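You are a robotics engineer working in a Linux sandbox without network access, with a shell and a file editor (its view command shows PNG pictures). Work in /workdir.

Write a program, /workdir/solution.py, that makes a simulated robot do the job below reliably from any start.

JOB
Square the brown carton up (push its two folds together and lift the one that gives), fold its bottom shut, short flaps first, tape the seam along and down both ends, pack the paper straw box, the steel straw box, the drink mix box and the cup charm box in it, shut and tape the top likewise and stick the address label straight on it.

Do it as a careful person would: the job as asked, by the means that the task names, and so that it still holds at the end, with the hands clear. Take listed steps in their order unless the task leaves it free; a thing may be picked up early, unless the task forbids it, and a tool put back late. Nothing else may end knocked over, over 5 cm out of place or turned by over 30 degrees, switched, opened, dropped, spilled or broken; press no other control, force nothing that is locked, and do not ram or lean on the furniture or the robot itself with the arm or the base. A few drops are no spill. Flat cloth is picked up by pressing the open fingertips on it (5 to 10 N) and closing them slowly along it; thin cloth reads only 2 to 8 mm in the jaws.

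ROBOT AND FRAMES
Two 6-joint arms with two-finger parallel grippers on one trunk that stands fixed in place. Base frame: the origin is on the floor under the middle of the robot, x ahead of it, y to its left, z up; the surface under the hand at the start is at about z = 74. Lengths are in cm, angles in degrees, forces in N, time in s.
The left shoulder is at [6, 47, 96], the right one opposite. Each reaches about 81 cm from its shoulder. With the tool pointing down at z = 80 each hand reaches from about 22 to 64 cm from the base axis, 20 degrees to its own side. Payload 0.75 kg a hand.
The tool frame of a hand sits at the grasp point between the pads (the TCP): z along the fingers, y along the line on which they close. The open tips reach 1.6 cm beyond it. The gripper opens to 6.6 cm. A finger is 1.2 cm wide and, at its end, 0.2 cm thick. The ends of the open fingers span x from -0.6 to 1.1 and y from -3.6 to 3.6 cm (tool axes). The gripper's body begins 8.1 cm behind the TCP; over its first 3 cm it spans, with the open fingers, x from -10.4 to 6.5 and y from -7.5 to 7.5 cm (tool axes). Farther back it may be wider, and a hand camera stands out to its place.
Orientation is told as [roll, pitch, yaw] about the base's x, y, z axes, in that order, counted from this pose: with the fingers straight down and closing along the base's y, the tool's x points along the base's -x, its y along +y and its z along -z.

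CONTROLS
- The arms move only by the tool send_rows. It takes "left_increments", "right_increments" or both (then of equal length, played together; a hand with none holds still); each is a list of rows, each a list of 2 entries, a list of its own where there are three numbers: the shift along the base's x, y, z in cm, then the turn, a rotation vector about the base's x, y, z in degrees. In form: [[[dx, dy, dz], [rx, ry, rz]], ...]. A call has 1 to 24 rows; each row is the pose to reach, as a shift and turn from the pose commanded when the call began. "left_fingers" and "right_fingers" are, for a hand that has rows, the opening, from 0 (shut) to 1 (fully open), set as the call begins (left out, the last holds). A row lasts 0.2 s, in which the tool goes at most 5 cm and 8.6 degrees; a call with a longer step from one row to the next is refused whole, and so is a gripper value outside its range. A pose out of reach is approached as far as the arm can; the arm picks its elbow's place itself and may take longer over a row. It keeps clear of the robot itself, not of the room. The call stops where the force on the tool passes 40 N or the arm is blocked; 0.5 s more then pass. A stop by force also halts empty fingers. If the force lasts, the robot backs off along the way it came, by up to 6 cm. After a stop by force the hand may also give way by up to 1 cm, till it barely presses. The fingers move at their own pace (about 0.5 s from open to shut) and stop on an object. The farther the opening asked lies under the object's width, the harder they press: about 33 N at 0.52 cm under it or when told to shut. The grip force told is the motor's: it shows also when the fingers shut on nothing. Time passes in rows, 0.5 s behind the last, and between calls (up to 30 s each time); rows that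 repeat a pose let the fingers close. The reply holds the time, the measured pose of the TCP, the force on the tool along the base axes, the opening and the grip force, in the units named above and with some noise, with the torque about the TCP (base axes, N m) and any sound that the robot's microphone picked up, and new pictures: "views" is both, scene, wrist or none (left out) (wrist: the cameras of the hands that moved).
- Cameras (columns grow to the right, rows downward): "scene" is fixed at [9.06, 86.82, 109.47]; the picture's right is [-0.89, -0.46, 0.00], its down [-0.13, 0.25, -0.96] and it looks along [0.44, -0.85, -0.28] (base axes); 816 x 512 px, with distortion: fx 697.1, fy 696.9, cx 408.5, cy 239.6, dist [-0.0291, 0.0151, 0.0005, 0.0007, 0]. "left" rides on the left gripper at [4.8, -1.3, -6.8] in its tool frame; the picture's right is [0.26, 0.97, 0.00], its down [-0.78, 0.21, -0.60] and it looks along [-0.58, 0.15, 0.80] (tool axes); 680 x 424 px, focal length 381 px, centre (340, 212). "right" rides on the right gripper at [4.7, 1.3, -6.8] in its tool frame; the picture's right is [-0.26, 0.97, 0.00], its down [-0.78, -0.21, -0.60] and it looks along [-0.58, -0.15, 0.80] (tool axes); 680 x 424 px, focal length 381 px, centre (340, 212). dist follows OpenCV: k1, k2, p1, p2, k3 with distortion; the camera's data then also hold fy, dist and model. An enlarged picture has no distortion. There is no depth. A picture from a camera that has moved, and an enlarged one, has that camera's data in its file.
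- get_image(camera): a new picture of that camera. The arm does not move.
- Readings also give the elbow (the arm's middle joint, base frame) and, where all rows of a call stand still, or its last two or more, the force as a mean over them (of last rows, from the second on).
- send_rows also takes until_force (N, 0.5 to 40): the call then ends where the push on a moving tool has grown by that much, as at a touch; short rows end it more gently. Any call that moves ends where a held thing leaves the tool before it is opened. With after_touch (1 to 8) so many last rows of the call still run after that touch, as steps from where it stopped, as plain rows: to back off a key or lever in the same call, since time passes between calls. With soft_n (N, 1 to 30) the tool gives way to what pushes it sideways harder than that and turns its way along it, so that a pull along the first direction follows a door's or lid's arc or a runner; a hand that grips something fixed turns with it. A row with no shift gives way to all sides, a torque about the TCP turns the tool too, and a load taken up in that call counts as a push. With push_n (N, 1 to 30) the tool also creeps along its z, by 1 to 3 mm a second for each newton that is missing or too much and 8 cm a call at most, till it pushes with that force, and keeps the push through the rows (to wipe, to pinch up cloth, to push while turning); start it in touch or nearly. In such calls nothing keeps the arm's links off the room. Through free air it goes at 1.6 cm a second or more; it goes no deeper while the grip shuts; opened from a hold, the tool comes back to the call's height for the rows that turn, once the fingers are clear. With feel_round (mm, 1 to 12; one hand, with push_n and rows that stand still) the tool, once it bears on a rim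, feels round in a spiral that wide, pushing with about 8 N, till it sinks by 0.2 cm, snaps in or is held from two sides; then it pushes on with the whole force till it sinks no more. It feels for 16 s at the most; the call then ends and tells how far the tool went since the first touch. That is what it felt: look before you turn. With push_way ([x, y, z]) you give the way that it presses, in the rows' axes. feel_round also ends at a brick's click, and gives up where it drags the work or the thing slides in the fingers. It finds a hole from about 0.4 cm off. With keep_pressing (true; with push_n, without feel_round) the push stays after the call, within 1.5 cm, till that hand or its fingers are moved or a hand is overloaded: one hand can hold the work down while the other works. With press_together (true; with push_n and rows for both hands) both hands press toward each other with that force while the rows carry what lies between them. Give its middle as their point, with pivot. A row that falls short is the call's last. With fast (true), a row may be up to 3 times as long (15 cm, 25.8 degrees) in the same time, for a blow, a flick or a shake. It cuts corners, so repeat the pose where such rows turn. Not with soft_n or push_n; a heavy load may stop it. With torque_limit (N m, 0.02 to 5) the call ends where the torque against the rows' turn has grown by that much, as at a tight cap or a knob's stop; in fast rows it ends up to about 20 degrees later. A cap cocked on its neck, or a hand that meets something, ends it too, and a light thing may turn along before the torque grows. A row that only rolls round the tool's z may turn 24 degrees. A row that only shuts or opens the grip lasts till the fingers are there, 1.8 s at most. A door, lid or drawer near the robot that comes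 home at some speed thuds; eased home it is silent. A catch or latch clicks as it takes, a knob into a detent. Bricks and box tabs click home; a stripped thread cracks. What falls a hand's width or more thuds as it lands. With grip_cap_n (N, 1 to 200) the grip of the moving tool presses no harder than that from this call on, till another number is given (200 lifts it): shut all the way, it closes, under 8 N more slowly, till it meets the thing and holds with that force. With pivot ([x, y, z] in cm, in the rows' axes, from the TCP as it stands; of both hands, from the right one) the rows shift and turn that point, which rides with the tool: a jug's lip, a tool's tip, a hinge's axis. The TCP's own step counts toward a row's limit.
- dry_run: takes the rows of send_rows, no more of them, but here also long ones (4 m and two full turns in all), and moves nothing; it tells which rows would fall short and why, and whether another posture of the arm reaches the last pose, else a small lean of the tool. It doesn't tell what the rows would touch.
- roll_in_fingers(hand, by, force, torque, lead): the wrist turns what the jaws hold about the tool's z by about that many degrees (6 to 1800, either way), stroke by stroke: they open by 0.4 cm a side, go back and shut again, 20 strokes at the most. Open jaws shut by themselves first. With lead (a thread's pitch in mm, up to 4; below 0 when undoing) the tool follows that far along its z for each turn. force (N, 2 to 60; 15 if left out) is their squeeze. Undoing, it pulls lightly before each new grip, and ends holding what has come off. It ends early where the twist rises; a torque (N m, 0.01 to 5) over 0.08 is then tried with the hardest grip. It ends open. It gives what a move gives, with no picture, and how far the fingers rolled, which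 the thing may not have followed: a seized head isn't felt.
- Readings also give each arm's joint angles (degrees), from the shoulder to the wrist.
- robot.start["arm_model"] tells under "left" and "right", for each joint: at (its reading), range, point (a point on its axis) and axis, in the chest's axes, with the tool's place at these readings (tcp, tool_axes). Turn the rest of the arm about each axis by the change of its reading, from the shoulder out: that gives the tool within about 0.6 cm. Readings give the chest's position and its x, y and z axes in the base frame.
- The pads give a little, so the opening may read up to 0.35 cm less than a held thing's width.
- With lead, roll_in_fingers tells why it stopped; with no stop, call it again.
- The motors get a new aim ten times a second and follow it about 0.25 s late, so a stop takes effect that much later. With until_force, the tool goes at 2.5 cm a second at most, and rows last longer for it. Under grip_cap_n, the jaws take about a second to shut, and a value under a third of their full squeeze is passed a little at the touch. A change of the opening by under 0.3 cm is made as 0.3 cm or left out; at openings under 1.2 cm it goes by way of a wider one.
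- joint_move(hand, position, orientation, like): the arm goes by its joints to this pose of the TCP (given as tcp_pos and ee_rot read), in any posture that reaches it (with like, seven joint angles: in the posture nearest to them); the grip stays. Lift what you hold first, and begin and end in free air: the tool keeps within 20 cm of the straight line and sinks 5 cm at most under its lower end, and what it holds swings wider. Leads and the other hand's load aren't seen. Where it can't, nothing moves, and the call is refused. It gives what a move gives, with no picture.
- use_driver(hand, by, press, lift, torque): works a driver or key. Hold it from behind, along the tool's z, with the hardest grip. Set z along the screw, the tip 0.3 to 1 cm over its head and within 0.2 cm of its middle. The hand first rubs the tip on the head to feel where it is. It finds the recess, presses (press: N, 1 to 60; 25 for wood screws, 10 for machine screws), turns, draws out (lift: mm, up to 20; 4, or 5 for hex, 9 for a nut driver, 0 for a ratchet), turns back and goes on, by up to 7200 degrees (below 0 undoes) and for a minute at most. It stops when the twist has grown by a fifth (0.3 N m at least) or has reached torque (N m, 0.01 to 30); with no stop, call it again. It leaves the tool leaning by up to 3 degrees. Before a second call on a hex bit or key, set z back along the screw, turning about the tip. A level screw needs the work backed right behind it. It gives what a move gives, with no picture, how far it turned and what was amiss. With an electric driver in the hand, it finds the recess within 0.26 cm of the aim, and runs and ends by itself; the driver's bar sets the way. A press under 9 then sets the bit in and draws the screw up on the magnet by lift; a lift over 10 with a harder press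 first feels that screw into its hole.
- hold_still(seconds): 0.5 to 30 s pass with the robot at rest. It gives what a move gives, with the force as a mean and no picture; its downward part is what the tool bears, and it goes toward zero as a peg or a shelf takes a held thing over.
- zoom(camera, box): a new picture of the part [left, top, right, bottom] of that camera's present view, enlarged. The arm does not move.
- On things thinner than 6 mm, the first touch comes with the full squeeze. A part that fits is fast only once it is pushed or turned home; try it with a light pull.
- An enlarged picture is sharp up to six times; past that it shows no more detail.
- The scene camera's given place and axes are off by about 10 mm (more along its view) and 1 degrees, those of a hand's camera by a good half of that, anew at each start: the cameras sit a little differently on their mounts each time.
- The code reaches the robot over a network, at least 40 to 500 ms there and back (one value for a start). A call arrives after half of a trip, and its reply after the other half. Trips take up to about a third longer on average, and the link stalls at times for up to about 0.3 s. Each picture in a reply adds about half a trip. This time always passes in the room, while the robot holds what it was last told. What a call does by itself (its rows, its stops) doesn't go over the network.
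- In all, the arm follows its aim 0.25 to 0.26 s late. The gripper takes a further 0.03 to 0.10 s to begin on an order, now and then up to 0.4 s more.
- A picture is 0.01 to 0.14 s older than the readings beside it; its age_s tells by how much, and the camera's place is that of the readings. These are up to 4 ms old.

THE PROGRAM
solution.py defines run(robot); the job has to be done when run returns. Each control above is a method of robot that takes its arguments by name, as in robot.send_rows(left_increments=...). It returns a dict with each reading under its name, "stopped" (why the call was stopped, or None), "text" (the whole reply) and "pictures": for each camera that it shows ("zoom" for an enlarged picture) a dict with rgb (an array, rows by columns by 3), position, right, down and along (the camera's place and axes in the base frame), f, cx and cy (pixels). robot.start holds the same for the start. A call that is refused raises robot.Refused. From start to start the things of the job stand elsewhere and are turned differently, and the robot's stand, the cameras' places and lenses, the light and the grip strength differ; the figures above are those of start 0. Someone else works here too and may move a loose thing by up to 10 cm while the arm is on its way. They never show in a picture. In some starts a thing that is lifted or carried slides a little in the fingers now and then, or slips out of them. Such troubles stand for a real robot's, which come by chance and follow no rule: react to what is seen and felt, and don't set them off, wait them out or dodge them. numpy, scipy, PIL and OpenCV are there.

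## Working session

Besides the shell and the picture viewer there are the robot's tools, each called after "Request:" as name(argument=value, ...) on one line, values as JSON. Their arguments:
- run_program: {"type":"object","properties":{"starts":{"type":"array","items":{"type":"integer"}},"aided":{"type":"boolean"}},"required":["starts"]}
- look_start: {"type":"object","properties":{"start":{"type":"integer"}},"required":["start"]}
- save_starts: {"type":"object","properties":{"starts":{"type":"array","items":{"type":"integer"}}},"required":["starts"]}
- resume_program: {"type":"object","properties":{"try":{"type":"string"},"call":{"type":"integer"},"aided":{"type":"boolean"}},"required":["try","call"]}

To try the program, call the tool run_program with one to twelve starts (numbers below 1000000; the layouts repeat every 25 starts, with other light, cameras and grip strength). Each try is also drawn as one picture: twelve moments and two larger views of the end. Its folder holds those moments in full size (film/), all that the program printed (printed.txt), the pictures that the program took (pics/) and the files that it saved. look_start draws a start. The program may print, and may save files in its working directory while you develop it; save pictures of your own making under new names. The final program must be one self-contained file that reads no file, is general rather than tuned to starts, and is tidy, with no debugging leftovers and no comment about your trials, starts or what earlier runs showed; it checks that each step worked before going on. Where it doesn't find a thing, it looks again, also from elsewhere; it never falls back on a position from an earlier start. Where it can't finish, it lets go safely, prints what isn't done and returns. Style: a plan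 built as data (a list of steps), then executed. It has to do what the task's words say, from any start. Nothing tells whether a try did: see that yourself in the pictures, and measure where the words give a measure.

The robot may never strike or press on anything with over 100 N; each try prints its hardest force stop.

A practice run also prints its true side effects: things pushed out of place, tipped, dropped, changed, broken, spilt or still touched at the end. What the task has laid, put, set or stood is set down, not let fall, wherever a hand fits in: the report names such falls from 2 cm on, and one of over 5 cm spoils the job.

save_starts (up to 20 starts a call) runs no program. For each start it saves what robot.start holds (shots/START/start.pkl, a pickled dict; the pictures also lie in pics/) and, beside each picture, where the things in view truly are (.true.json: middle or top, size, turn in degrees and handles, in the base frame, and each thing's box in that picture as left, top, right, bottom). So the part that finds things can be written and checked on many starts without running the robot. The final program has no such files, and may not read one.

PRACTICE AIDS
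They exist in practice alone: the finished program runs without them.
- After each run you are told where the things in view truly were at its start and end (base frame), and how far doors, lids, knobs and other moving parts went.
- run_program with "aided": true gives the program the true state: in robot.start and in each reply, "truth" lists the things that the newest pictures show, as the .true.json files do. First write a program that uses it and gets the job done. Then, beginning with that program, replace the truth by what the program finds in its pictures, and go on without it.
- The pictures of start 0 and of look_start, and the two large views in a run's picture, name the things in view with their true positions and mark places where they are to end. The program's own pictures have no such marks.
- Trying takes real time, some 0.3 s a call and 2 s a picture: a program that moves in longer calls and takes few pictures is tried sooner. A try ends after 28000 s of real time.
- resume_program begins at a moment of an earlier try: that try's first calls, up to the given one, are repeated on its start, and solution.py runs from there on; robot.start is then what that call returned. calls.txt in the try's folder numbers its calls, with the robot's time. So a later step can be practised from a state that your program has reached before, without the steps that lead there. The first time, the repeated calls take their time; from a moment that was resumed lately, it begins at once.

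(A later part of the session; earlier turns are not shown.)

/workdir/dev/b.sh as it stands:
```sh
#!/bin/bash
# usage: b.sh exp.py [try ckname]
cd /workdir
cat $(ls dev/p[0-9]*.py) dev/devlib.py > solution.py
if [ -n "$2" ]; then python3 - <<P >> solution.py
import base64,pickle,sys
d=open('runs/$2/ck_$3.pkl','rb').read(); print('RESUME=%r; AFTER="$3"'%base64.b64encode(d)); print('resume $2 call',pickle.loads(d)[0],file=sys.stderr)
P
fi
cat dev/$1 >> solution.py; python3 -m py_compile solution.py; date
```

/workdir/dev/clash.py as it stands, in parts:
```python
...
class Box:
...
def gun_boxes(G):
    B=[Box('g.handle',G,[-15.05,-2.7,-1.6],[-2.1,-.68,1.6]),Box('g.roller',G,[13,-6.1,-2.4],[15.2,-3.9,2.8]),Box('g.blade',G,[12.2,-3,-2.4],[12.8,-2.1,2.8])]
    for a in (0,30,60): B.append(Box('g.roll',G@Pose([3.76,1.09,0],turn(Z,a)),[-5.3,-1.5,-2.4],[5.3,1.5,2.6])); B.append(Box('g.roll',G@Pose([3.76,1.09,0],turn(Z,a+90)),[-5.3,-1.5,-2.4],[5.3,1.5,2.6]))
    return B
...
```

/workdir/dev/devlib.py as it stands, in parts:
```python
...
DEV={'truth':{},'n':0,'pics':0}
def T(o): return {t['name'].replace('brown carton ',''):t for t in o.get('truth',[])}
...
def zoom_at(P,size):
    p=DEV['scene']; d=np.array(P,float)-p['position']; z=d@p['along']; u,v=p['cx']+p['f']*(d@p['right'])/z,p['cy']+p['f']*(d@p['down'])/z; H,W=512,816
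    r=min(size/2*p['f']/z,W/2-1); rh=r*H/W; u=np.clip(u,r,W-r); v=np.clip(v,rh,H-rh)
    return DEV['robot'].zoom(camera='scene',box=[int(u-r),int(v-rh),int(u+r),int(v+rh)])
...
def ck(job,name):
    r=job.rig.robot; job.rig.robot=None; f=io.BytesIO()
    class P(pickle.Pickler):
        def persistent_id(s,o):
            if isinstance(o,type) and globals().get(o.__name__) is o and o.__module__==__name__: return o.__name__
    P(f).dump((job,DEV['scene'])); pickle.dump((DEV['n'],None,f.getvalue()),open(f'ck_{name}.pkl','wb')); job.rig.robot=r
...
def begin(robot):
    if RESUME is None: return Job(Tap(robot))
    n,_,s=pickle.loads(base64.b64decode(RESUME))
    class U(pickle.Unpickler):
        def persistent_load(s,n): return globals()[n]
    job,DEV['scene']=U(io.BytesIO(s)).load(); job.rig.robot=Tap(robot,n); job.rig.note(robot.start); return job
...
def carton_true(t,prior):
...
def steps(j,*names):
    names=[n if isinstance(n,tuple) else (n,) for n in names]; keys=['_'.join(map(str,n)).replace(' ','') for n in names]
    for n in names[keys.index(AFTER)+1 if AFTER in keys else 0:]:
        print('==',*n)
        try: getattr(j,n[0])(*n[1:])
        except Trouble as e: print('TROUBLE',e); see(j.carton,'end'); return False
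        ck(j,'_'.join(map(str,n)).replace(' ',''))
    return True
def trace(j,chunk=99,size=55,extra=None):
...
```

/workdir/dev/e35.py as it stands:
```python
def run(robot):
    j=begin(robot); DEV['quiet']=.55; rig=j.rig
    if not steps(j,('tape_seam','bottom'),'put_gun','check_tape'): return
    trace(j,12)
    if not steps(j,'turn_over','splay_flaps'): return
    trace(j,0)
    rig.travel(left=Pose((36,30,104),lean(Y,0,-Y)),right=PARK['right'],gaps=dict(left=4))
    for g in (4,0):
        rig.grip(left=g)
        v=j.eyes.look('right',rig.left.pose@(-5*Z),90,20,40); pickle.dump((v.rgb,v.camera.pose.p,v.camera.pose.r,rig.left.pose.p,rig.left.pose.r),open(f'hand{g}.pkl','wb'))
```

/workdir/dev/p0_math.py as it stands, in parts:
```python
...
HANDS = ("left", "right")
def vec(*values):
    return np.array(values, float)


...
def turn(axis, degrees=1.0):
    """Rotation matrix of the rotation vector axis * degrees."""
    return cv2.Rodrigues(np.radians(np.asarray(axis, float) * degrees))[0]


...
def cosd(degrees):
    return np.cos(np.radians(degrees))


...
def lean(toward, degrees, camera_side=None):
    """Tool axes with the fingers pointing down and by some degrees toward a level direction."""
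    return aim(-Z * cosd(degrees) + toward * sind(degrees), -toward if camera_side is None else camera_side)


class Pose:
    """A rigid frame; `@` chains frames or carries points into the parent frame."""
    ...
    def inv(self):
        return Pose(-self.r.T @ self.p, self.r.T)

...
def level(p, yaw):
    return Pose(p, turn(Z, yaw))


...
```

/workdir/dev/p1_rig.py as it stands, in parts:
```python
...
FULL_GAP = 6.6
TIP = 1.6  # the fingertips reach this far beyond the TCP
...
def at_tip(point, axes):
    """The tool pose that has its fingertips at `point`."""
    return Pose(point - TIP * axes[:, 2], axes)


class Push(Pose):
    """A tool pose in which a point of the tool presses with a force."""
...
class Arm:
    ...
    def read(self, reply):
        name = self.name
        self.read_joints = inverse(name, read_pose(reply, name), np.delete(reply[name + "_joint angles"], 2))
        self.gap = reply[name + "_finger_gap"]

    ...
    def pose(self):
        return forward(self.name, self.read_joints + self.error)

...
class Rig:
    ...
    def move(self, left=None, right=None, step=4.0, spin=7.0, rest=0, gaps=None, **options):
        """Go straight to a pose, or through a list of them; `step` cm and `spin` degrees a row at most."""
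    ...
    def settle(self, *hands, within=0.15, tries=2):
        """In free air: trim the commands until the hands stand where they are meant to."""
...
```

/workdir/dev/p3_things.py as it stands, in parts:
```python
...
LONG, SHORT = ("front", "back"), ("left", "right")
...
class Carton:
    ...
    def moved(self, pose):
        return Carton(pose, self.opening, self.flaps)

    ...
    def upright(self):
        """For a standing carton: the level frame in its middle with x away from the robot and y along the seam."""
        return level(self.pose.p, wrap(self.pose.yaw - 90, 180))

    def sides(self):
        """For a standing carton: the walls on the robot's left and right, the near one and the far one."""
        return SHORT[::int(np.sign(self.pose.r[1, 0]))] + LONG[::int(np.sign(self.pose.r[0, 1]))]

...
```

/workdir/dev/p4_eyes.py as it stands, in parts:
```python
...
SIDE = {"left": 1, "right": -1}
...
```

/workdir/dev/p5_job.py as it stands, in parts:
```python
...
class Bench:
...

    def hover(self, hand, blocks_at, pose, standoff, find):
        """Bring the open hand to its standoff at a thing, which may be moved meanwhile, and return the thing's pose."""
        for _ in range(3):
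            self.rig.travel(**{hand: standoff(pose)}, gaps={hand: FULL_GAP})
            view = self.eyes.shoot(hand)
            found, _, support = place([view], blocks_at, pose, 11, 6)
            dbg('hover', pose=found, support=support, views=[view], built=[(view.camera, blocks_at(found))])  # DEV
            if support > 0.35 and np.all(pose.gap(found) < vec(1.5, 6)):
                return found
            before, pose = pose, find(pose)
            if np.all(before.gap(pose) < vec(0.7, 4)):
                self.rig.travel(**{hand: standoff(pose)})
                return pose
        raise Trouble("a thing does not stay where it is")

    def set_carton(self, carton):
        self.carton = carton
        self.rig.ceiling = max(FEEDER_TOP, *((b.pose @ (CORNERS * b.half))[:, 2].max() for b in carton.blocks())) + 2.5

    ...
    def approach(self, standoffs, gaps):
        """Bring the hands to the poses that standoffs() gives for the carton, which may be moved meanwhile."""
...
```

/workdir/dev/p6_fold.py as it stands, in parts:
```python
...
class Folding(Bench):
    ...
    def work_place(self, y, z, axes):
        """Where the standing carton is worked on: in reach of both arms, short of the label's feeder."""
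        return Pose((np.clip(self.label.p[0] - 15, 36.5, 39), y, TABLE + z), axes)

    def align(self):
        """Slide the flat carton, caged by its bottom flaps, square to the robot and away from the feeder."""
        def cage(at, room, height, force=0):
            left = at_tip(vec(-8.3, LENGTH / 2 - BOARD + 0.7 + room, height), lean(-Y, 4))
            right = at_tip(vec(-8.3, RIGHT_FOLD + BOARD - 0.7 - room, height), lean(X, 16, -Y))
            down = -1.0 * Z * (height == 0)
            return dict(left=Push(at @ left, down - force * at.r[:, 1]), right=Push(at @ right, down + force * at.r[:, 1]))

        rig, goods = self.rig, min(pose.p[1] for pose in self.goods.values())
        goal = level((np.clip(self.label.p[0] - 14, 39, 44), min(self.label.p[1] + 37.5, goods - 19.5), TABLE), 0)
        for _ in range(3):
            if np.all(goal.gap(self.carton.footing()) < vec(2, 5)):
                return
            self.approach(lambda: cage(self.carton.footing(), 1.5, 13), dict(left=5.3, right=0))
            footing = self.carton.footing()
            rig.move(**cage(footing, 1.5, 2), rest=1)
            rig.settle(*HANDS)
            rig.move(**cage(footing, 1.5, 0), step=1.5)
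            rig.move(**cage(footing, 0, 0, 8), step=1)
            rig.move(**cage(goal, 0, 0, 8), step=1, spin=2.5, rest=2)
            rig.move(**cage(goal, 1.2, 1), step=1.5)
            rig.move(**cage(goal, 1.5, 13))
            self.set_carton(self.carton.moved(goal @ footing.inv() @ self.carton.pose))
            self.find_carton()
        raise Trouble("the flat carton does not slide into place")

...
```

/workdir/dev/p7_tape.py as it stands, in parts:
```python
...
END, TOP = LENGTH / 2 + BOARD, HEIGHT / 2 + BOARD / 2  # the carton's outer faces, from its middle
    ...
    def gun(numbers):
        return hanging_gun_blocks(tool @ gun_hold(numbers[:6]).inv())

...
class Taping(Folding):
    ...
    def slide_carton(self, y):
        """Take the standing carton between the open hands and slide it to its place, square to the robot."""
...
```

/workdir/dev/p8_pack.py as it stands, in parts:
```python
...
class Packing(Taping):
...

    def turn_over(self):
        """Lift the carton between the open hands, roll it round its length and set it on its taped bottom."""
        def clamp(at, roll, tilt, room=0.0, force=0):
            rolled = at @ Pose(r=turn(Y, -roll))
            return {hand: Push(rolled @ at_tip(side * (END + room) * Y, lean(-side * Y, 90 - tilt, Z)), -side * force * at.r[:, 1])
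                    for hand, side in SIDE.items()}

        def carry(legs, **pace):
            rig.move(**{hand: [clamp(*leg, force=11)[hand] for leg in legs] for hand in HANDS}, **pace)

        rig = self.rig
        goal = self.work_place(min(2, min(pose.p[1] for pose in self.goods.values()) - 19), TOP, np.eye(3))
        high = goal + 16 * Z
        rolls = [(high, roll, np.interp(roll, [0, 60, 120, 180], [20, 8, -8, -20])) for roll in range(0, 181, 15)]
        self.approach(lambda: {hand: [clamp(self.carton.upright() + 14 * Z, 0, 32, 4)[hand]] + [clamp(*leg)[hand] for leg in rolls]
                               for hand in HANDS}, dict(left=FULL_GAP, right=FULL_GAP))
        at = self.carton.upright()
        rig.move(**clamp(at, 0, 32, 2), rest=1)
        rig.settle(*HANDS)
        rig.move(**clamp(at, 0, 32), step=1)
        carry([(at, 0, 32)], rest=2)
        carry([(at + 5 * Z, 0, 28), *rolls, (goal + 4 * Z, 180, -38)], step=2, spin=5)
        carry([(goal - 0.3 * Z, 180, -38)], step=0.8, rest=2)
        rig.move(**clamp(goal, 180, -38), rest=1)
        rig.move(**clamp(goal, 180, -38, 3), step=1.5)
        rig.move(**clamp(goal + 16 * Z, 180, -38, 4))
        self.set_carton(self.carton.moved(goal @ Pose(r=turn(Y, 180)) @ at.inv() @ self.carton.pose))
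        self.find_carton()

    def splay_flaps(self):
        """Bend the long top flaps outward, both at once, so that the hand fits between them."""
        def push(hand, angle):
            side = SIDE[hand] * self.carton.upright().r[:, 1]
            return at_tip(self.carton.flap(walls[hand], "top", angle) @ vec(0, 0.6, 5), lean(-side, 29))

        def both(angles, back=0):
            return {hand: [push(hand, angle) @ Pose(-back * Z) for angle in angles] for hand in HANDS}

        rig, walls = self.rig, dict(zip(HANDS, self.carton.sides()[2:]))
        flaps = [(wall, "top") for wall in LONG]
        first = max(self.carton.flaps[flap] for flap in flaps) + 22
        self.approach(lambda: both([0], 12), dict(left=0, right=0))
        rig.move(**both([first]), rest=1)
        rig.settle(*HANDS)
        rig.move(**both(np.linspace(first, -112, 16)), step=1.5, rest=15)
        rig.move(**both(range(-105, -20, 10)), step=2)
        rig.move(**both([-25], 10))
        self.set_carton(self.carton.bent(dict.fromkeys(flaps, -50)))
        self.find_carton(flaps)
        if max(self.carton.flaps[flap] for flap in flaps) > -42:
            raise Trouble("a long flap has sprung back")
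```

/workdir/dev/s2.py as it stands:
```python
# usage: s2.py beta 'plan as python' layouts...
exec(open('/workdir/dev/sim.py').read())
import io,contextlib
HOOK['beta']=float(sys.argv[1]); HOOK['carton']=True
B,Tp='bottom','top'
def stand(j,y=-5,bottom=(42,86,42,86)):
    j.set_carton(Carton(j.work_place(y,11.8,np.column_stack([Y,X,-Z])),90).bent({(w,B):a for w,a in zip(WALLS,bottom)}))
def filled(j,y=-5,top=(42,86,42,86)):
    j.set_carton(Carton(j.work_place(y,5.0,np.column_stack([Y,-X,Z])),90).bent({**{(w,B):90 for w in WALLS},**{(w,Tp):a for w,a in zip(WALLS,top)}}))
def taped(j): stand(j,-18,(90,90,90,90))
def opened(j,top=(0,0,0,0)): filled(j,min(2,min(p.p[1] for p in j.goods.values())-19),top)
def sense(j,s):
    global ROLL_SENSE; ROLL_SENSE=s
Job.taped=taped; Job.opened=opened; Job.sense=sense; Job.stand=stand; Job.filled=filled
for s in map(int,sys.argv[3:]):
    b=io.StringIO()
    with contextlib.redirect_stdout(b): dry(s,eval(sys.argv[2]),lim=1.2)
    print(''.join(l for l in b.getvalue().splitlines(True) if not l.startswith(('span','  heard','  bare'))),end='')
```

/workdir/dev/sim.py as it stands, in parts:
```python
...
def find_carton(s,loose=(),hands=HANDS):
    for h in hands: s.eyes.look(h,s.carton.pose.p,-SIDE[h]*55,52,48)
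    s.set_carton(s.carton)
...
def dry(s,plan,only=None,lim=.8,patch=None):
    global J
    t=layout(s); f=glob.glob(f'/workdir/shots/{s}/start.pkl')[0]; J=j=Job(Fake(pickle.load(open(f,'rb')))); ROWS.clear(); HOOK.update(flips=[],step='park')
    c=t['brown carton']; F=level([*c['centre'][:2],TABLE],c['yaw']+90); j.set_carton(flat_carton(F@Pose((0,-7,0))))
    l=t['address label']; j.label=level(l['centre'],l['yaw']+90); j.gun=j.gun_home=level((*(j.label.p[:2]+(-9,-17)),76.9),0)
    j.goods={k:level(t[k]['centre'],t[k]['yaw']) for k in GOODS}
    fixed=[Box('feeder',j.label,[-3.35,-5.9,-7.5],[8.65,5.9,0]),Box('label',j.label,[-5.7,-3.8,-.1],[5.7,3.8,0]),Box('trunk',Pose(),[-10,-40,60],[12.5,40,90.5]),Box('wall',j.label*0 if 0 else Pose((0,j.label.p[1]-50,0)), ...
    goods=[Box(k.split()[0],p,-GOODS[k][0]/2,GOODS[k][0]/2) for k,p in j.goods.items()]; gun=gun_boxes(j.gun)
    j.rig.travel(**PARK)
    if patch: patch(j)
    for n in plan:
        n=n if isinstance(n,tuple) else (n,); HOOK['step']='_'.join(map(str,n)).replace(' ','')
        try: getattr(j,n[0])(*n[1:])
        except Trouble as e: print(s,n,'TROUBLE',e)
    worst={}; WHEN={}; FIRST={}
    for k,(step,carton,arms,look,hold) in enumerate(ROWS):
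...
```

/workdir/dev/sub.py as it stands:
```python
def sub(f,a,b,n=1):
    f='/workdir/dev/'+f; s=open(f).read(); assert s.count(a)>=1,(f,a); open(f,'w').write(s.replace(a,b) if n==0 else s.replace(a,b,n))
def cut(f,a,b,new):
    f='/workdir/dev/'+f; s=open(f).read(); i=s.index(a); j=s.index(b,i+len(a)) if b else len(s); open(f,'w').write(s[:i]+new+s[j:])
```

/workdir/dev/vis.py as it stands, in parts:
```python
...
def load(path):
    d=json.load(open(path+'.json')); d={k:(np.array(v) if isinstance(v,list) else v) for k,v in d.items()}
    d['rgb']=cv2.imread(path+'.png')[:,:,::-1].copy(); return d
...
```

```bash
cd /workdir; cat > /tmp/ed.py <<'E'
exec(open('/workdir/dev/sub.py').read())
cut('p8_pack.py','    def turn_over(self):','    def splay_flaps','''    def turn_over(self):
        """Lift the carton between the open hands, roll it round its length and set it on its taped bottom.

        The fingertips hold only while they stand nearly square to the end walls.
        """
        def clamp(at, roll, room=0.0, force=0):
            rolled, tilt = at @ Pose(r=turn(Y, -roll)), 8 * cosd(roll)
            return {hand: Push(rolled @ at_tip(vec(0, side * (END + room), -1.7), lean(-side * Y, 90 - tilt, Z)),
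                               -side * force * at.r[:, 1]) for hand, side in SIDE.items()}

        def carry(legs, **pace):
            rig.move(**{hand: [clamp(*leg, force=14)[hand] for leg in legs] for hand in HANDS}, **pace)

        rig = self.rig
        self.slide_carton(max(self.carton.pose.p[1], self.gun.p[1] + 30.5))
        goal = self.work_place(min(0, self.nearest_goods() - 28), TOP, np.eye(3))
        rolls = [(goal + (13 + 1.7 * cosd(roll)) * Z, roll) for roll in range(0, 181, 15)]
        self.approach(lambda: {hand: [clamp(self.carton.upright() + 14 * Z, 0, 5)[hand]] + [clamp(*leg)[hand] for leg in rolls]
                               for hand in HANDS}, dict(left=FULL_GAP, right=FULL_GAP))
        at = self.carton.upright()
        rig.move(**clamp(at + 1.5 * Z, 0, 2), rest=1)
        rig.settle(*HANDS)
        rig.move(**clamp(at, 0, 0.3), step=1)
        carry([(at, 0)], rest=2)
        carry([(at + 6 * Z, 0), *rolls, (goal + 2 * Z, 180)], step=2, spin=5)
        carry([(goal - 0.1 * Z, 180)], step=0.7, rest=2)
        rig.move(**clamp(goal, 180), rest=1)
        rig.move(**clamp(goal + Z, 180, 2), step=1)
        rig.move(**clamp(goal + 16 * Z, 180, 4))
        self.set_carton(self.carton.moved(goal @ Pose(r=turn(Y, 180)) @ at.inv() @ self.carton.pose))
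        self.find_carton()

''')
sub('p8_pack.py','''        rig, walls = self.rig, dict(zip(HANDS, self.carton.sides()[2:]))
        flaps = [(wall, "top") for wall in LONG]
''','''        self.slide_carton(max(self.carton.pose.p[1], -2))
        rig, walls = self.rig, dict(zip(HANDS, self.carton.sides()[2:]))
        flaps = [(wall, "top") for wall in LONG]
''')
sub('p5_job.py','''    def hover(self''','''    def nearest_goods(self):
        """How far to the left the boxes on the tray begin."""
        return min(pose.p[1] for pose in self.goods.values())

    def hover(self''')
sub('p6_fold.py','rig, goods = self.rig, min(pose.p[1] for pose in self.goods.values())','rig, goods = self.rig, self.nearest_goods()')
sub('sim.py',"; gun=gun_boxes(j.gun)","; gun=gun_boxes(j.gun); tr=t['white goods tray']; goods.append(Box('tray',level(tr['centre'],tr['yaw']),-np.array(tr['size'])/2,np.array(tr['size'])/2))")
E
python3 /tmp/ed.py; python3 - <<'E'
import json,glob
for f in glob.glob('/workdir/shots/6/**/*.true.json',recursive=True):
    d=json.load(open(f)); d=d if isinstance(d,list) else d.get('things',d)
    for o in d:
        if 'tray' in o['name']: print(o)
E
time python3 dev/s2.py 112 "['taped','turn_over','splay_flaps']" 0 1 2 3 4 5 6 7 8 9
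```

```text
{'name': 'white goods tray', 'centre': [44.9, 42.7, 74.6], 'size': [22.0, 22.0, 1.2], 'yaw': -97.0, 'tilt': 0, 'foot_top_z': [74.0, 75.2], 'box': [216, 309, 465, 495]}
{'name': 'white goods tray', 'centre': [44.9, 42.7, 74.6], 'size': [22.0, 22.0, 1.2], 'yaw': -97.0, 'tilt': 0, 'foot_top_z': [74.0, 75.2]}
{'name': 'white goods tray', 'centre': [44.9, 42.7, 74.6], 'size': [22.0, 22.0, 1.2], 'yaw': -97.0, 'tilt': 0, 'foot_top_z': [74.0, 75.2], 'box': [265, 5, 553, 261]}
0 rows 369 flips [] 
    turn_over: r.d405/c.back.bottom:-1.9@207 r.d405/c.front.bottom:-1.9@207 r.d405/c.right:-1.8@207 r.d405/c.right.bottom:-1.6@207 r.rail/c.right.bottom:-1.3@186 r.rail/c.right.top:-1.1@213 
    splay_flaps: l.rail/c.back.top:-0.9@35 r.rail/c.front.top:-0.9@35 r.cam/c.front.top:1.0@56
1 rows 369 flips [] 
    turn_over: r.d405/c.back.bottom:-1.7@207 r.d405/c.front.bottom:-1.7@207 r.d405/c.right:-1.7@210 r.d405/c.right.bottom:-1.5@207 r.rail/c.right.bottom:-1.4@186 r.d405/c.back:-1.0@165 
    splay_flaps: l.rail/c.back.top:-0.9@35 r.rail/c.front.top:-0.9@35 r.cam/c.front.top:1.0@56
2 rows 370 flips [] 
    turn_over: r.d405/c.back.bottom:-1.6@212 r.d405/c.front.bottom:-1.6@212 r.d405/c.right:-1.6@209 r.d405/c.right.bottom:-1.5@209 r.rail/c.right.bottom:-1.4@188 r.palm/c.right:-1.3@200 
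    splay_flaps: l.rail/c.back.top:-0.9@34 r.rail/c.front.top:-0.9@34
3 rows 335 flips [] 
    turn_over: r.rail/c.right:-1.4@103 r.rail/c.right.bottom:-1.4@61 r.rail/c.right.top:-1.4@106 r.rail/c.front.bottom:-1.4@55 r.rail/c.back.bottom:-1.3@82 r.rail/c.back:-1.3@82 
    splay_flaps: l.rail/c.back.top:-0.9@111 r.rail/c.front.top:-0.9@111 r.rail/c.right.top:-0.1@33 r.rail/c.back.top:0.3@33 r.cam/c.front.top:1.1@102
4 rows 336 flips [] 
    turn_over: r.rail/c.right:-1.4@84 r.rail/c.right.top:-1.4@102 r.rail/c.right.bottom:-1.4@84 r.rail/c.back.bottom:-1.2@84 r.rail/c.front.bottom:-1.2@57 r.rail/c.back:-1.2@84 
    splay_flaps: r.rail/c.front.top:-0.9@111 l.rail/c.back.top:-0.9@111 r.rail/c.right.top:-0.2@33 r.rail/c.back.top:0.2@33 r.cam/c.front.top:1.0@132
5 rows 354 flips [] 
    turn_over: r.cam/c.front.bottom:-0.6@41 r.cam/c.right:-0.5@176 r.cam/c.right.bottom:-0.3@176 r.cam/c.right.top:-0.2@194 r.cam/c.back.bottom:0.5@41 r.rail/c.right:0.6@194 
    splay_flaps: r.rail/c.front.top:-0.9@35 l.rail/c.back.top:-0.9@35 r.cam/c.front.top:1.0@56
6 rows 354 flips [] 
    turn_over: r.cam/c.front.bottom:-0.7@41 r.cam/c.right:-0.4@176 r.cam/c.right.top:-0.2@197 r.cam/c.right.bottom:-0.2@176 r.cam/c.back.bottom:0.5@41 r.rail/c.right:0.7@194 
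    splay_flaps: l.rail/c.back.top:-0.9@35 r.rail/c.front.top:-0.9@35 r.cam/c.front.top:1.0@56Traceback (most recent call last):
  File "/workdir/dev/s2.py", line 17, in <module>
    with contextlib.redirect_stdout(b): dry(s,eval(sys.argv[2]),lim=1.2)
                                        ~~~^^^^^^^^^^^^^^^^^^^^^^^^^^^^^
  File "<string>", line 43, in dry
KeyError: 'white goods tray'

real	0m10.931s
user	0m10.977s
sys	0m0.048s
```

```bash
cd /workdir; cat > /tmp/ed.py <<'E'
exec(open('/workdir/dev/sub.py').read())
sub('sim.py',"tr=t['white goods tray'];","tr=t.get('white goods tray') or dict(centre=[*t['steel straw box']['centre'][:2],74.6],yaw=t['steel straw box']['yaw'],size=[22,22,1.2]);")
sub('s2.py',"HOOK['carton']=True","HOOK['carton']=not __import__('os').environ.get('NC')")
E
python3 /tmp/ed.py; NC=1 python3 dev/s2.py 112 "['taped','turn_over','splay_flaps']" $(seq 0 24) | cut -c1-200; sed -i "s/'put_gun','check_tape'/'put_gun','check_tape'/" dev/e35.py; dev/b.sh e35.py 087_start6 check_tape
```

```text
0 rows 369 flips [] 
    turn_over: r.d405/table:1.0@135 l.d405/table:1.0@135
1 rows 369 flips [] 
    turn_over: l.d405/table:1.0@135 r.d405/table:1.0@135
2 rows 370 flips [] 
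    turn_over: r.d405/g.handle:0.9@131 l.d405/table:1.0@134 r.d405/table:1.0@134
3 rows 335 flips [] 
    turn_over: l.d405/table:1.0@31 r.d405/table:1.0@31
4 rows 336 flips [] 
    turn_over: l.d405/table:1.0@33 r.d405/table:1.0@33
5 rows 354 flips [] 
    turn_over: r.wrist/g.roll:0.8@200 r.d405/g.handle:0.9@125 l.d405/table:1.0@131 r.d405/table:1.0@131
6 rows 354 flips [] 
    turn_over: r.d405/g.handle:0.9@125 l.d405/table:1.0@131 r.d405/table:1.0@131 r.wrist/g.roll:1.0@200
7 rows 337 flips [] 
    turn_over: l.d405/table:1.0@32 r.d405/table:1.0@32
8 rows 335 flips [] 
    turn_over: l.d405/table:1.0@31 r.d405/table:1.0@31
9 rows 345 flips [] 
    turn_over: l.d405/table:1.0@32 r.d405/table:1.0@32
10 rows 337 flips [] 
    turn_over: l.d405/table:1.0@32 r.d405/table:1.0@32 l.palm/drink:1.1@104
11 rows 343 flips [] 
    turn_over: l.d405/table:1.0@33 r.d405/table:1.0@33
12 rows 337 flips [] 
    turn_over: l.d405/table:1.0@33 r.d405/table:1.0@33
13 rows 339 flips [] 
    turn_over: l.d405/table:1.0@33 r.d405/table:1.0@33
14 rows 370 flips [] 
    turn_over: r.d405/g.handle:0.9@131 l.d405/table:1.0@134 r.d405/table:1.0@134
15 rows 335 flips [] 
    turn_over: l.d405/table:1.0@32 r.d405/table:1.0@32
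16 rows 367 flips [] 
    park: r.reach:0.8@0 
    turn_over: r.d405/g.handle:0.9@127 l.d405/table:1.0@133 r.d405/table:1.0@133
17 rows 336 flips [] 
    turn_over: l.d405/table:1.0@31 r.d405/table:1.0@31
18 rows 366 flips [] 
    turn_over: l.d405/table:1.0@131 r.d405/table:1.0@131
19 rows 341 flips [] 
    turn_over: l.d405/table:1.0@33 r.d405/table:1.0@33
20 rows 263 flips [] 
    turn_over: l.d405/table:1.0@33 r.d405/table:1.0@33
21 rows 337 flips [] 
    turn_over: l.d405/table:1.0@32 r.d405/table:1.0@32
22 rows 370 flips [] 
    turn_over: r.d405/g.handle:0.9@131 l.d405/table:1.0@134 r.d405/table:1.0@134
23 rows 264 flips [] 
    turn_over: l.d405/table:1.0@32 r.d405/table:1.0@32
24 rows 269 flips [] 
    turn_over: l.d405/table:1.0@31 r.d405/table:1.0@31
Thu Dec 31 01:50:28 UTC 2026resume 087_start6 call 386
```

Request:
resume_program(try="087_start6", call=386, aided=true)

```text
start 6: the program ran to its end; ended at 827 s after 73 calls; force stops 0; side effects: none; picture: runs/092_start6/film.png
truly, at the start (base frame, cm): brown carton middle [46.4, 9.2, 74.2], turned -80.0 degrees; paper straw box middle [45.8, 50.0, 76.0], turned -7.0 degrees; brown carton inside top [42.3, 8.4, 81.3], turned -80.0 degrees; steel straw box middle [44.9, 42.8, 75.6], turned -7.0 degrees; drink mix box middle [49.2, 34.8, 76.2], turned -7.0 degrees; cup charm box middle [38.9, 36.1, 75.9], turned -7.0 degrees; address label middle [54.4, -22.0, 81.5], turned -90.0 degrees; red tape gun middle [44.9, -39.5, 76.9], turned 5.0 degrees; white goods tray middle [44.9, 42.7, 74.6], turned -97.0 degrees; brown carton left bottom flap middle [37.9, 11.2, 74.8], turned to 0.0 degrees (shut 90.0, open 0.0); brown carton left wall middle [45.8, 12.6, 74.8],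 turned to 2.0 degrees (shut 90.0, open 0.0); brown carton front bottom flap middle [38.2, 7.7, 74.2], turned to 0.0 degrees (shut 90.0, open 0.0); brown carton left top flap middle [53.7, 14.0, 74.8], turned to 0.0 degrees (shut 90.0, open 0.0); brown carton front top flap middle [54.7, 10.6, 74.2], turned to 0.0 degrees (shut 90.0, open 0.0)
truly, at the end (base frame, cm): brown carton middle [45.6, -0.3, 88.5], turned -90.0 degrees; paper straw box middle [45.8, 50.0, 76.0], turned -7.0 degrees; steel straw box middle [44.9, 42.8, 75.6], turned -7.0 degrees; drink mix box middle [49.2, 34.8, 76.2], turned -7.0 degrees; cup charm box middle [38.9, 36.1, 75.9], turned -7.0 degrees; address label middle [54.4, -22.0, 81.5], turned -90.0 degrees; brown carton left top flap middle [37.6, 10.4, 81.4], turned to 0.5 degrees (shut 90.0, open 0.0); brown carton right top flap middle [37.6, -10.9, 81.4], turned to 0.9 degrees (shut 90.0, open 0.0); brown carton left wall middle [45.6, 10.4, 81.4], turned to 90.1 degrees (shut 90.0, open 0.0); brown carton right wall middle [45.6, -10.9, 81.3], turned to 90.1 degrees (shut 90.0, open 0.0); brown carton front top flap middle [37.2, -0.3, 88.5], turned to 1.2 degrees (shut 90.0, open 0.0); red tape gun middle [44.8, -39.3, 76.9], turned 5.0 degrees; white goods tray middle [44.9, 42.7, 74.6], turned -97.0 degrees; label feeder middle [57.0, -22.0, 77.7], turned -90.0 degrees; brown carton front bottom flap middle [50.4, -0.3, 85.0], turned to 90.2 degrees (shut 90.0, open 0.0); brown carton back top flap middle [37.2, -0.2, 74.2], turned to 0.0 degrees (shut 90.0, open 0.0)
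truly, parts that move: brown carton left bottom flap turns from 90 (shut) to 0 (open) degrees: 0 at the start, 0 to 90 on the way, 89.9 at the end; brown carton left wall turns from 90 (shut) to 0 (open) degrees: 2 at the start, 2 to 90.2 on the way, 90.1 at the end; brown carton front bottom flap turns from 90 (shut) to 0 (open) degrees: 0 at the start, 0 to 90.3 on the way, 90.2 at the end; brown carton left top flap turns from 90 (shut) to 0 (open) degrees: 0 at the start, 0 to 0.5 on the way, 0.5 at the end; brown carton front top flap turns from 90 (shut) to 0 (open) degrees: 0 at the start, 0 to 1.4 on the way, 1.2 at the end; brown carton right bottom flap turns from 90 (shut) to 0 (open) degrees: 90 at the start, 89.9 to 90 on the way, 89.9 at the end; brown carton right wall turns from 90 (shut) to 0 (open) degrees: 90.2 at the start, 90.1 to 90.2 on the way, 90.1 at the end; brown carton back bottom flap turns from 90 (shut) to 0 (open) degrees: 90.3 at the start, 90.2 to 90.3 on the way, 90.2 at the end
== turn_over
  true grip402 #392 p=[ 37.7 -17.9  85.9] yaw=92 ez=-1.00 o=90 b=90,90,90,90
  true slide1290 #394 p=[ 37.7 -17.9  85.9] yaw=92 ez=-1.00 o=90 b=90,90,90,90
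  true slide1292 #396 p=[ 37.7 -18.3  85.9] yaw=92 ez=-1.00 o=90 b=90,90,90,90
  true slide1293 #398 p=[ 37.7 -18.2  85.9] yaw=92 ez=-1.00 o=90 b=90,90,90,90
  true slide1294 #400 p=[37.5 -8.8 85.9] yaw=90 ez=-1.00 o=90 b=90,90,90,90
  true slide1295 #402 p=[37.4 -8.8 85.9] yaw=90 ez=-1.00 o=90 b=90,90,90,90
  true slide1296 #404 p=[37.4 -8.8 85.9] yaw=90 ez=-1.00 o=90 b=90,90,90,90
  true slide1297 #406 p=[37.4 -8.8 85.9] yaw=90 ez=-1.00 o=90 b=90,90,90,90
carton #410 sup=0.60 p=[37.8 -8.5 85.8] yaw=90 ez=-1.00 o=88 b=90,90,95,90 ERR=[ 0.4  0.3 -0.1][-0. -0.  0.] o-2 bb5
  true grip402 #416 p=[37.4 -8.8 85.9] yaw=90 ez=-1.00 o=90 b=90,90,90,90
  true turn_1466 #418 p=[37.4 -8.8 85.9] yaw=90 ez=-1.00 o=90 b=90,90,90,90
  true turn_1468 #422 p=[37.4 -8.8 85.9] yaw=90 ez=-1.00 o=90 b=90,90,90,90
  true carry1457 #424 p=[37.6 -8.7 85.9] yaw=89 ez=-1.00 o=90 b=90,90,90,90
  true carry1457 #426 p=[38.8 -0.3 93.9] yaw=90 ez=-0.97 o=90 b=90,90,90,90
  true carry1457 #428 p=[38.8 -0.2 93.1] yaw=89 ez=-0.52 o=90 b=90,90,90,90
  true carry1457 #430 p=[38.6 -0.3 91.7] yaw=90 ez=0.23 o=90 b=90,90,90,90
  true carry1457 #432 p=[38.7 -0.3 90.7] yaw=91 ez=0.86 o=90 b=90,90,90,90
  true carry1457 #434 p=[45.2 -0.3 81.4] yaw=90 ez=0.00 o=90 b=90,90,90,90
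  true carry1457 #436 p=[45.5 -0.3 81.4] yaw=90 ez=0.00 o=90 b=90,90,90,90
  true carry1457 #438 p=[45.6 -0.3 81.4] yaw=90 ez=-0.00 o=90 b=90,90,90,90
  true turn_1472 #440 p=[45.6 -0.3 81.4] yaw=90 ez=0.00 o=90 b=90,90,90,90
  true turn_1473 #442 p=[45.6 -0.3 81.4] yaw=90 ez=0.00 o=90 b=90,90,90,90
  true turn_1474 #444 p=[45.6 -0.3 81.4] yaw=90 ez=0.00 o=90 b=90,90,90,90
carton #450 sup=0.28 p=[41.3  0.  79. ] yaw=89 ez=1.00 o=86 b=90,90,95,90 ERR=[-4.3  0.3 -2.4][ 1. 90. -1.] o-4 
carton #454 sup=0.32 p=[41.2  0.2 79. ] yaw=91 ez=1.00 o=90 b=90,90,95,90 ERR=[-4.4  0.4 -2.4][-1. 90.  1.] o0 
carton #458 sup=0.32 p=[41.2  0.2 79. ] yaw=91 ez=1.00 o=90 b=90,90,95,90 ERR=[-4.4  0.4 -2.4][-0. 90.  1.] o0 
TROUBLE the carton was not found
  true end #459 p=[45.6 -0.3 81.4] yaw=90 ez=0.00 o=90 b=90,90,95,90
```

```bash
cd /workdir; grep -n "" runs/092_start6/calls.txt | sed -n 420,436p | cut -c1-200; cat > dev/e39.py <<'E'
def run(robot):
    j=begin(robot); DEV['quiet']=.55; rig=j.rig
    j.slide_carton(max(j.carton.pose.p[1], j.gun.p[1] + 30.5)); ck(j,'slid')
    S={'c':j.carton}
    def ex(tag):
        c=S['c']=carton_true(T(zoom_at(S['c'].pose.p,55)),S['c']); u=c.pose.inv(); s=f"{tag} #{DEV['n']} ez={c.pose.r[2,2]:.2f} z={c.pose.p[2]:.1f}"
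        for h in HANDS:
            a=rig.arms[h]; r=u@a.pose; s+=f" | tip={(r@(TIP*Z)).round(1)} ax={(57*r.r[1:,2]).round(0)} e={(a.pose@(TIP*Z)-a.goal@(TIP*Z)).round(1)} q={a.joints[3:].round(0)} F={np.round(DEV['F'][h+'_contact_force'])}"
        print(s)
    def ex2(tag): DEV['F']=DEV['last']; ex(tag)
    trace(j,4,extra=ex2)
    steps(j,'turn_over')
E
dev/b.sh e39.py 087_start6 check_tape
```

```text
420:420 769.2 s send_rows
421:421 770.4 s send_rows
422:422 770.5 s zoom
423:423 772.2 s send_rows
424:424 772.3 s zoom
425:425 775.4 s send_rows
426:426 775.5 s zoom
427:427 778.6 s send_rows
428:428 778.7 s zoom
429:429 781.8 s send_rows
430:430 781.9 s zoom
431:431 785.0 s send_rows
432:432 785.1 s zoom
433:433 788.2 s send_rows
434:434 788.3 s zoom
435:435 789.2 s send_rows
436:436 789.3 s zoom
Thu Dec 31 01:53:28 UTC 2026resume 087_start6 call 386
```

Request:
resume_program(try="087_start6", call=386, aided=true)

```text
start 6: the program ran to its end; ended at 817 s after 82 calls; force stops 0; side effects: none; picture: runs/093_start6/film.png
truly, at the start (base frame, cm): brown carton middle [46.4, 9.2, 74.2], turned -80.0 degrees; paper straw box middle [45.8, 50.0, 76.0], turned -7.0 degrees; brown carton inside top [42.3, 8.4, 81.3], turned -80.0 degrees; steel straw box middle [44.9, 42.8, 75.6], turned -7.0 degrees; drink mix box middle [49.2, 34.8, 76.2], turned -7.0 degrees; cup charm box middle [38.9, 36.1, 75.9], turned -7.0 degrees; address label middle [54.4, -22.0, 81.5], turned -90.0 degrees; red tape gun middle [44.9, -39.5, 76.9], turned 5.0 degrees; white goods tray middle [44.9, 42.7, 74.6], turned -97.0 degrees; brown carton left bottom flap middle [37.9, 11.2, 74.8], turned to 0.0 degrees (shut 90.0, open 0.0); brown carton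 left wall middle [45.8, 12.6, 74.8], turned to 2.0 degrees (shut 90.0, open 0.0); brown carton front bottom flap middle [38.2, 7.7, 74.2], turned to 0.0 degrees (shut 90.0, open 0.0); brown carton left top flap middle [53.7, 14.0, 74.8], turned to 0.0 degrees (shut 90.0, open 0.0); brown carton front top flap middle [54.7, 10.6, 74.2], turned to 0.0 degrees (shut 90.0, open 0.0)
truly, at the end (base frame, cm): brown carton middle [46.2, -0.4, 79.0], turned -90.0 degrees; paper straw box middle [45.8, 50.0, 76.0], turned -7.0 degrees; brown carton inside top [39.0, -0.4, 74.8], turned -90.0 degrees; steel straw box middle [44.9, 42.8, 75.6], turned -7.0 degrees; drink mix box middle [49.2, 34.8, 76.2], turned -7.0 degrees; cup charm box middle [38.9, 36.1, 75.9], turned -7.0 degrees; address label middle [54.4, -22.0, 81.5], turned -90.0 degrees; brown carton left top flap middle [39.1, 10.3, 87.0], turned to 0.0 degrees (shut 90.0, open 0.0); brown carton right top flap middle [39.0, -11.0, 87.0], turned to 0.0 degrees (shut 90.0, open 0.0); brown carton back top flap middle [31.8, -0.3, 87.4], turned to 0.0 degrees (shut 90.0, open 0.0); brown carton left wall middle [39.1, 10.3, 79.0], turned to 90.1 degrees (shut 90.0, open 0.0); brown carton right wall middle [38.9, -11.0, 79.0], turned to 90.1 degrees (shut 90.0, open 0.0); brown carton front top flap middle [46.1, -0.4, 87.4], turned to 1.3 degrees (shut 90.0, open 0.0); brown carton back wall middle [31.8, -0.3, 79.0], turned to 89.9 degrees (shut 90.0, open 0.0); brown carton left bottom flap middle [39.0, 6.8, 74.6], turned to 89.9 degrees (shut 90.0, open 0.0); brown carton right bottom flap middle [39.0, -7.5, 74.6], turned to 89.9 degrees (shut 90.0, open 0.0)
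truly, parts that move: brown carton left bottom flap turns from 90 (shut) to 0 (open) degrees: 0 at the start, 0 to 90 on the way, 89.9 at the end; brown carton left wall turns from 90 (shut) to 0 (open) degrees: 2 at the start, 2 to 90.2 on the way, 90.1 at the end; brown carton front bottom flap turns from 90 (shut) to 0 (open) degrees: 0 at the start, 0 to 90.3 on the way, 90.2 at the end; brown carton left top flap turns from 90 (shut) to 0 (open) degrees: 0 at the start, 0 to 0 on the way, 0 at the end; brown carton front top flap turns from 90 (shut) to 0 (open) degrees: 0 at the start, 0 to 1.4 on the way, 1.3 at the end; brown carton right bottom flap turns from 90 (shut) to 0 (open) degrees: 90 at the start, 89.9 to 90 on the way, 89.9 at the end; brown carton right wall turns from 90 (shut) to 0 (open) degrees: 90.2 at the start, 90.1 to 90.2 on the way, 90.1 at the end; brown carton back bottom flap turns from 90 (shut) to 0 (open) degrees: 90.3 at the start, 90.2 to 90.3 on the way, 90.2 at the end
-87.] F=[-1. -5. -7.]
L1457 #442 ez=0.69 z=90.9 | tip=[11.2 -0.1  2. ] ax=[-0. -6.] e=[ 0.2 -0.1  0.1] q=[ 103.   76. -100.] F=[ 8.  1. -7.] | tip=[-10.5  -0.3   1.8] ax=[-0. -4.] e=[ 0.3 -0.   0.1] q=[ 103.   76. -100.] F=[ 8. -2. -8.]
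L1457 #444 ez=0.85 z=90.7 | tip=[11.2 -0.1  2. ] ax=[-0. -8.] e=[ 0.1 -0.   0.1] q=[ 102.   74. -115.] F=[ 9.  1. -7.] | tip=[-10.5  -0.3   1.7] ax=[-0. -6.] e=[ 0.2 -0.   0.2] q=[ 102.   74. -115.] F=[ 8. -3. -7.]
L1457 #446 ez=0.96 z=90.5 | tip=[11.2 -0.1  1.9] ax=[-0. -9.] e=[ 0.2 -0.   0.1] q=[ 103.   72. -130.] F=[ 9.  2. -8.] | tip=[-10.5  -0.3   1.6] ax=[ 0. -6.] e=[ 0.2 -0.   0.2] q=[ 103.   72. -130.] F=[ 9. -2. -6.]
L1457 #448 ez=1.00 z=90.5 | tip=[11.2 -0.1  1.9] ax=[-1. -9.] e=[ 0.2 -0.   0.2] q=[ 106.   70. -147.] F=[ 9.  3. -6.] | tip=[-10.5  -0.3   1.5] ax=[ 0. -6.] e=[ 0.2 -0.   0.2] q=[ 106.   70. -147.] F=[ 9. -2. -7.]
L1457 #450 ez=1.00 z=83.0 | tip=[11.2 -0.1  1.9] ax=[-0. -9.] e=[ 0.1 -0.   0.1] q=[ 109.   73. -157.] F=[-6.  8.  5.] | tip=[-10.5  -0.3   1.5] ax=[ 0. -7.] e=[ 0.1 -0.   0.2] q=[ 109.   73. -157.] F=[-6. -9.  5.]
L1457 #452 ez=1.00 z=81.2 | tip=[11.2 -0.1  1.9] ax=[-0. -9.] e=[0.1 0.  0.1] q=[ 110.   74. -159.] F=[-6.  9.  6.] | tip=[-10.6  -0.3   1.5] ax=[ 0. -6.] e=[ 0.1 -0.   0.2] q=[ 110.   74. -159.] F=[-6. -9.  6.]
L1457 #454 ez=1.00 z=79.2 | tip=[11.2 -0.1  1.9] ax=[-0. -8.] e=[ 0.2 -0.   0.4] q=[ 110.   75. -162.] F=[-7. 10.  8.] | tip=[-10.5  -0.3   1.5] ax=[ 0. -7.] e=[ 0.2 -0.1  0.2] q=[ 110.   75. -162.] F=[ -7. -11.   7.]
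L1457 #456 ez=1.00 z=79.2 | tip=[11.2 -0.1  1.9] ax=[-0. -8.] e=[ 0.2 -0.   0.4] q=[ 110.   75. -162.] F=[-7.  9.  8.] | tip=[-10.5  -0.3   1.5] ax=[ 0. -7.] e=[ 0.2 -0.1  0.2] q=[ 110.   75. -162.] F=[ -6. -10.   5.]
L1472 #458 ez=1.00 z=79.2 | tip=[11.2 -0.1  1.8] ax=[-0. -8.] e=[ 0.3 -0.   0.1] q=[ 110.   75. -161.] F=[-2.  3.  2.] | tip=[-10.5  -0.3   1.4] ax=[ 0. -7.] e=[ 0.3 -0.1  0.1] q=[ 110.   75. -161.] F=[-0. -4. -0.]
L1473 #460 ez=1.00 z=79.0 | tip=[13.1  0.1  2.5] ax=[-0. -8.] e=[-0.  -0.1 -0.2] q=[ 108.   76. -161.] F=[ 5. -3. -9.] | tip=[-12.4   0.1   2.6] ax=[ 1. -8.] e=[-0.2  0.1 -0.1] q=[ 108.   76. -161.] F=[ 6.  3. -9.]
L1474 #462 ez=1.00 z=79.0 | tip=[15.2 -0.1 17.8] ax=[-0. -8.] e=[0.2 0.  0.2] q=[  99.   72. -140.] F=[ 8. -3. -5.] | tip=[-14.4   0.   17.7] ax=[ 0. -8.] e=[-0.1  0.1  0.1] q=[  99.   72. -140.] F=[ 4.  2. -5.]
carton #468 sup=0.66 p=[39.2 -0.1 79. ] yaw=89 ez=1.00 o=88 b=90,90,95,90 ERR=[ 0.1  0.3 -0. ][-0. -0. -1.] o-2
```

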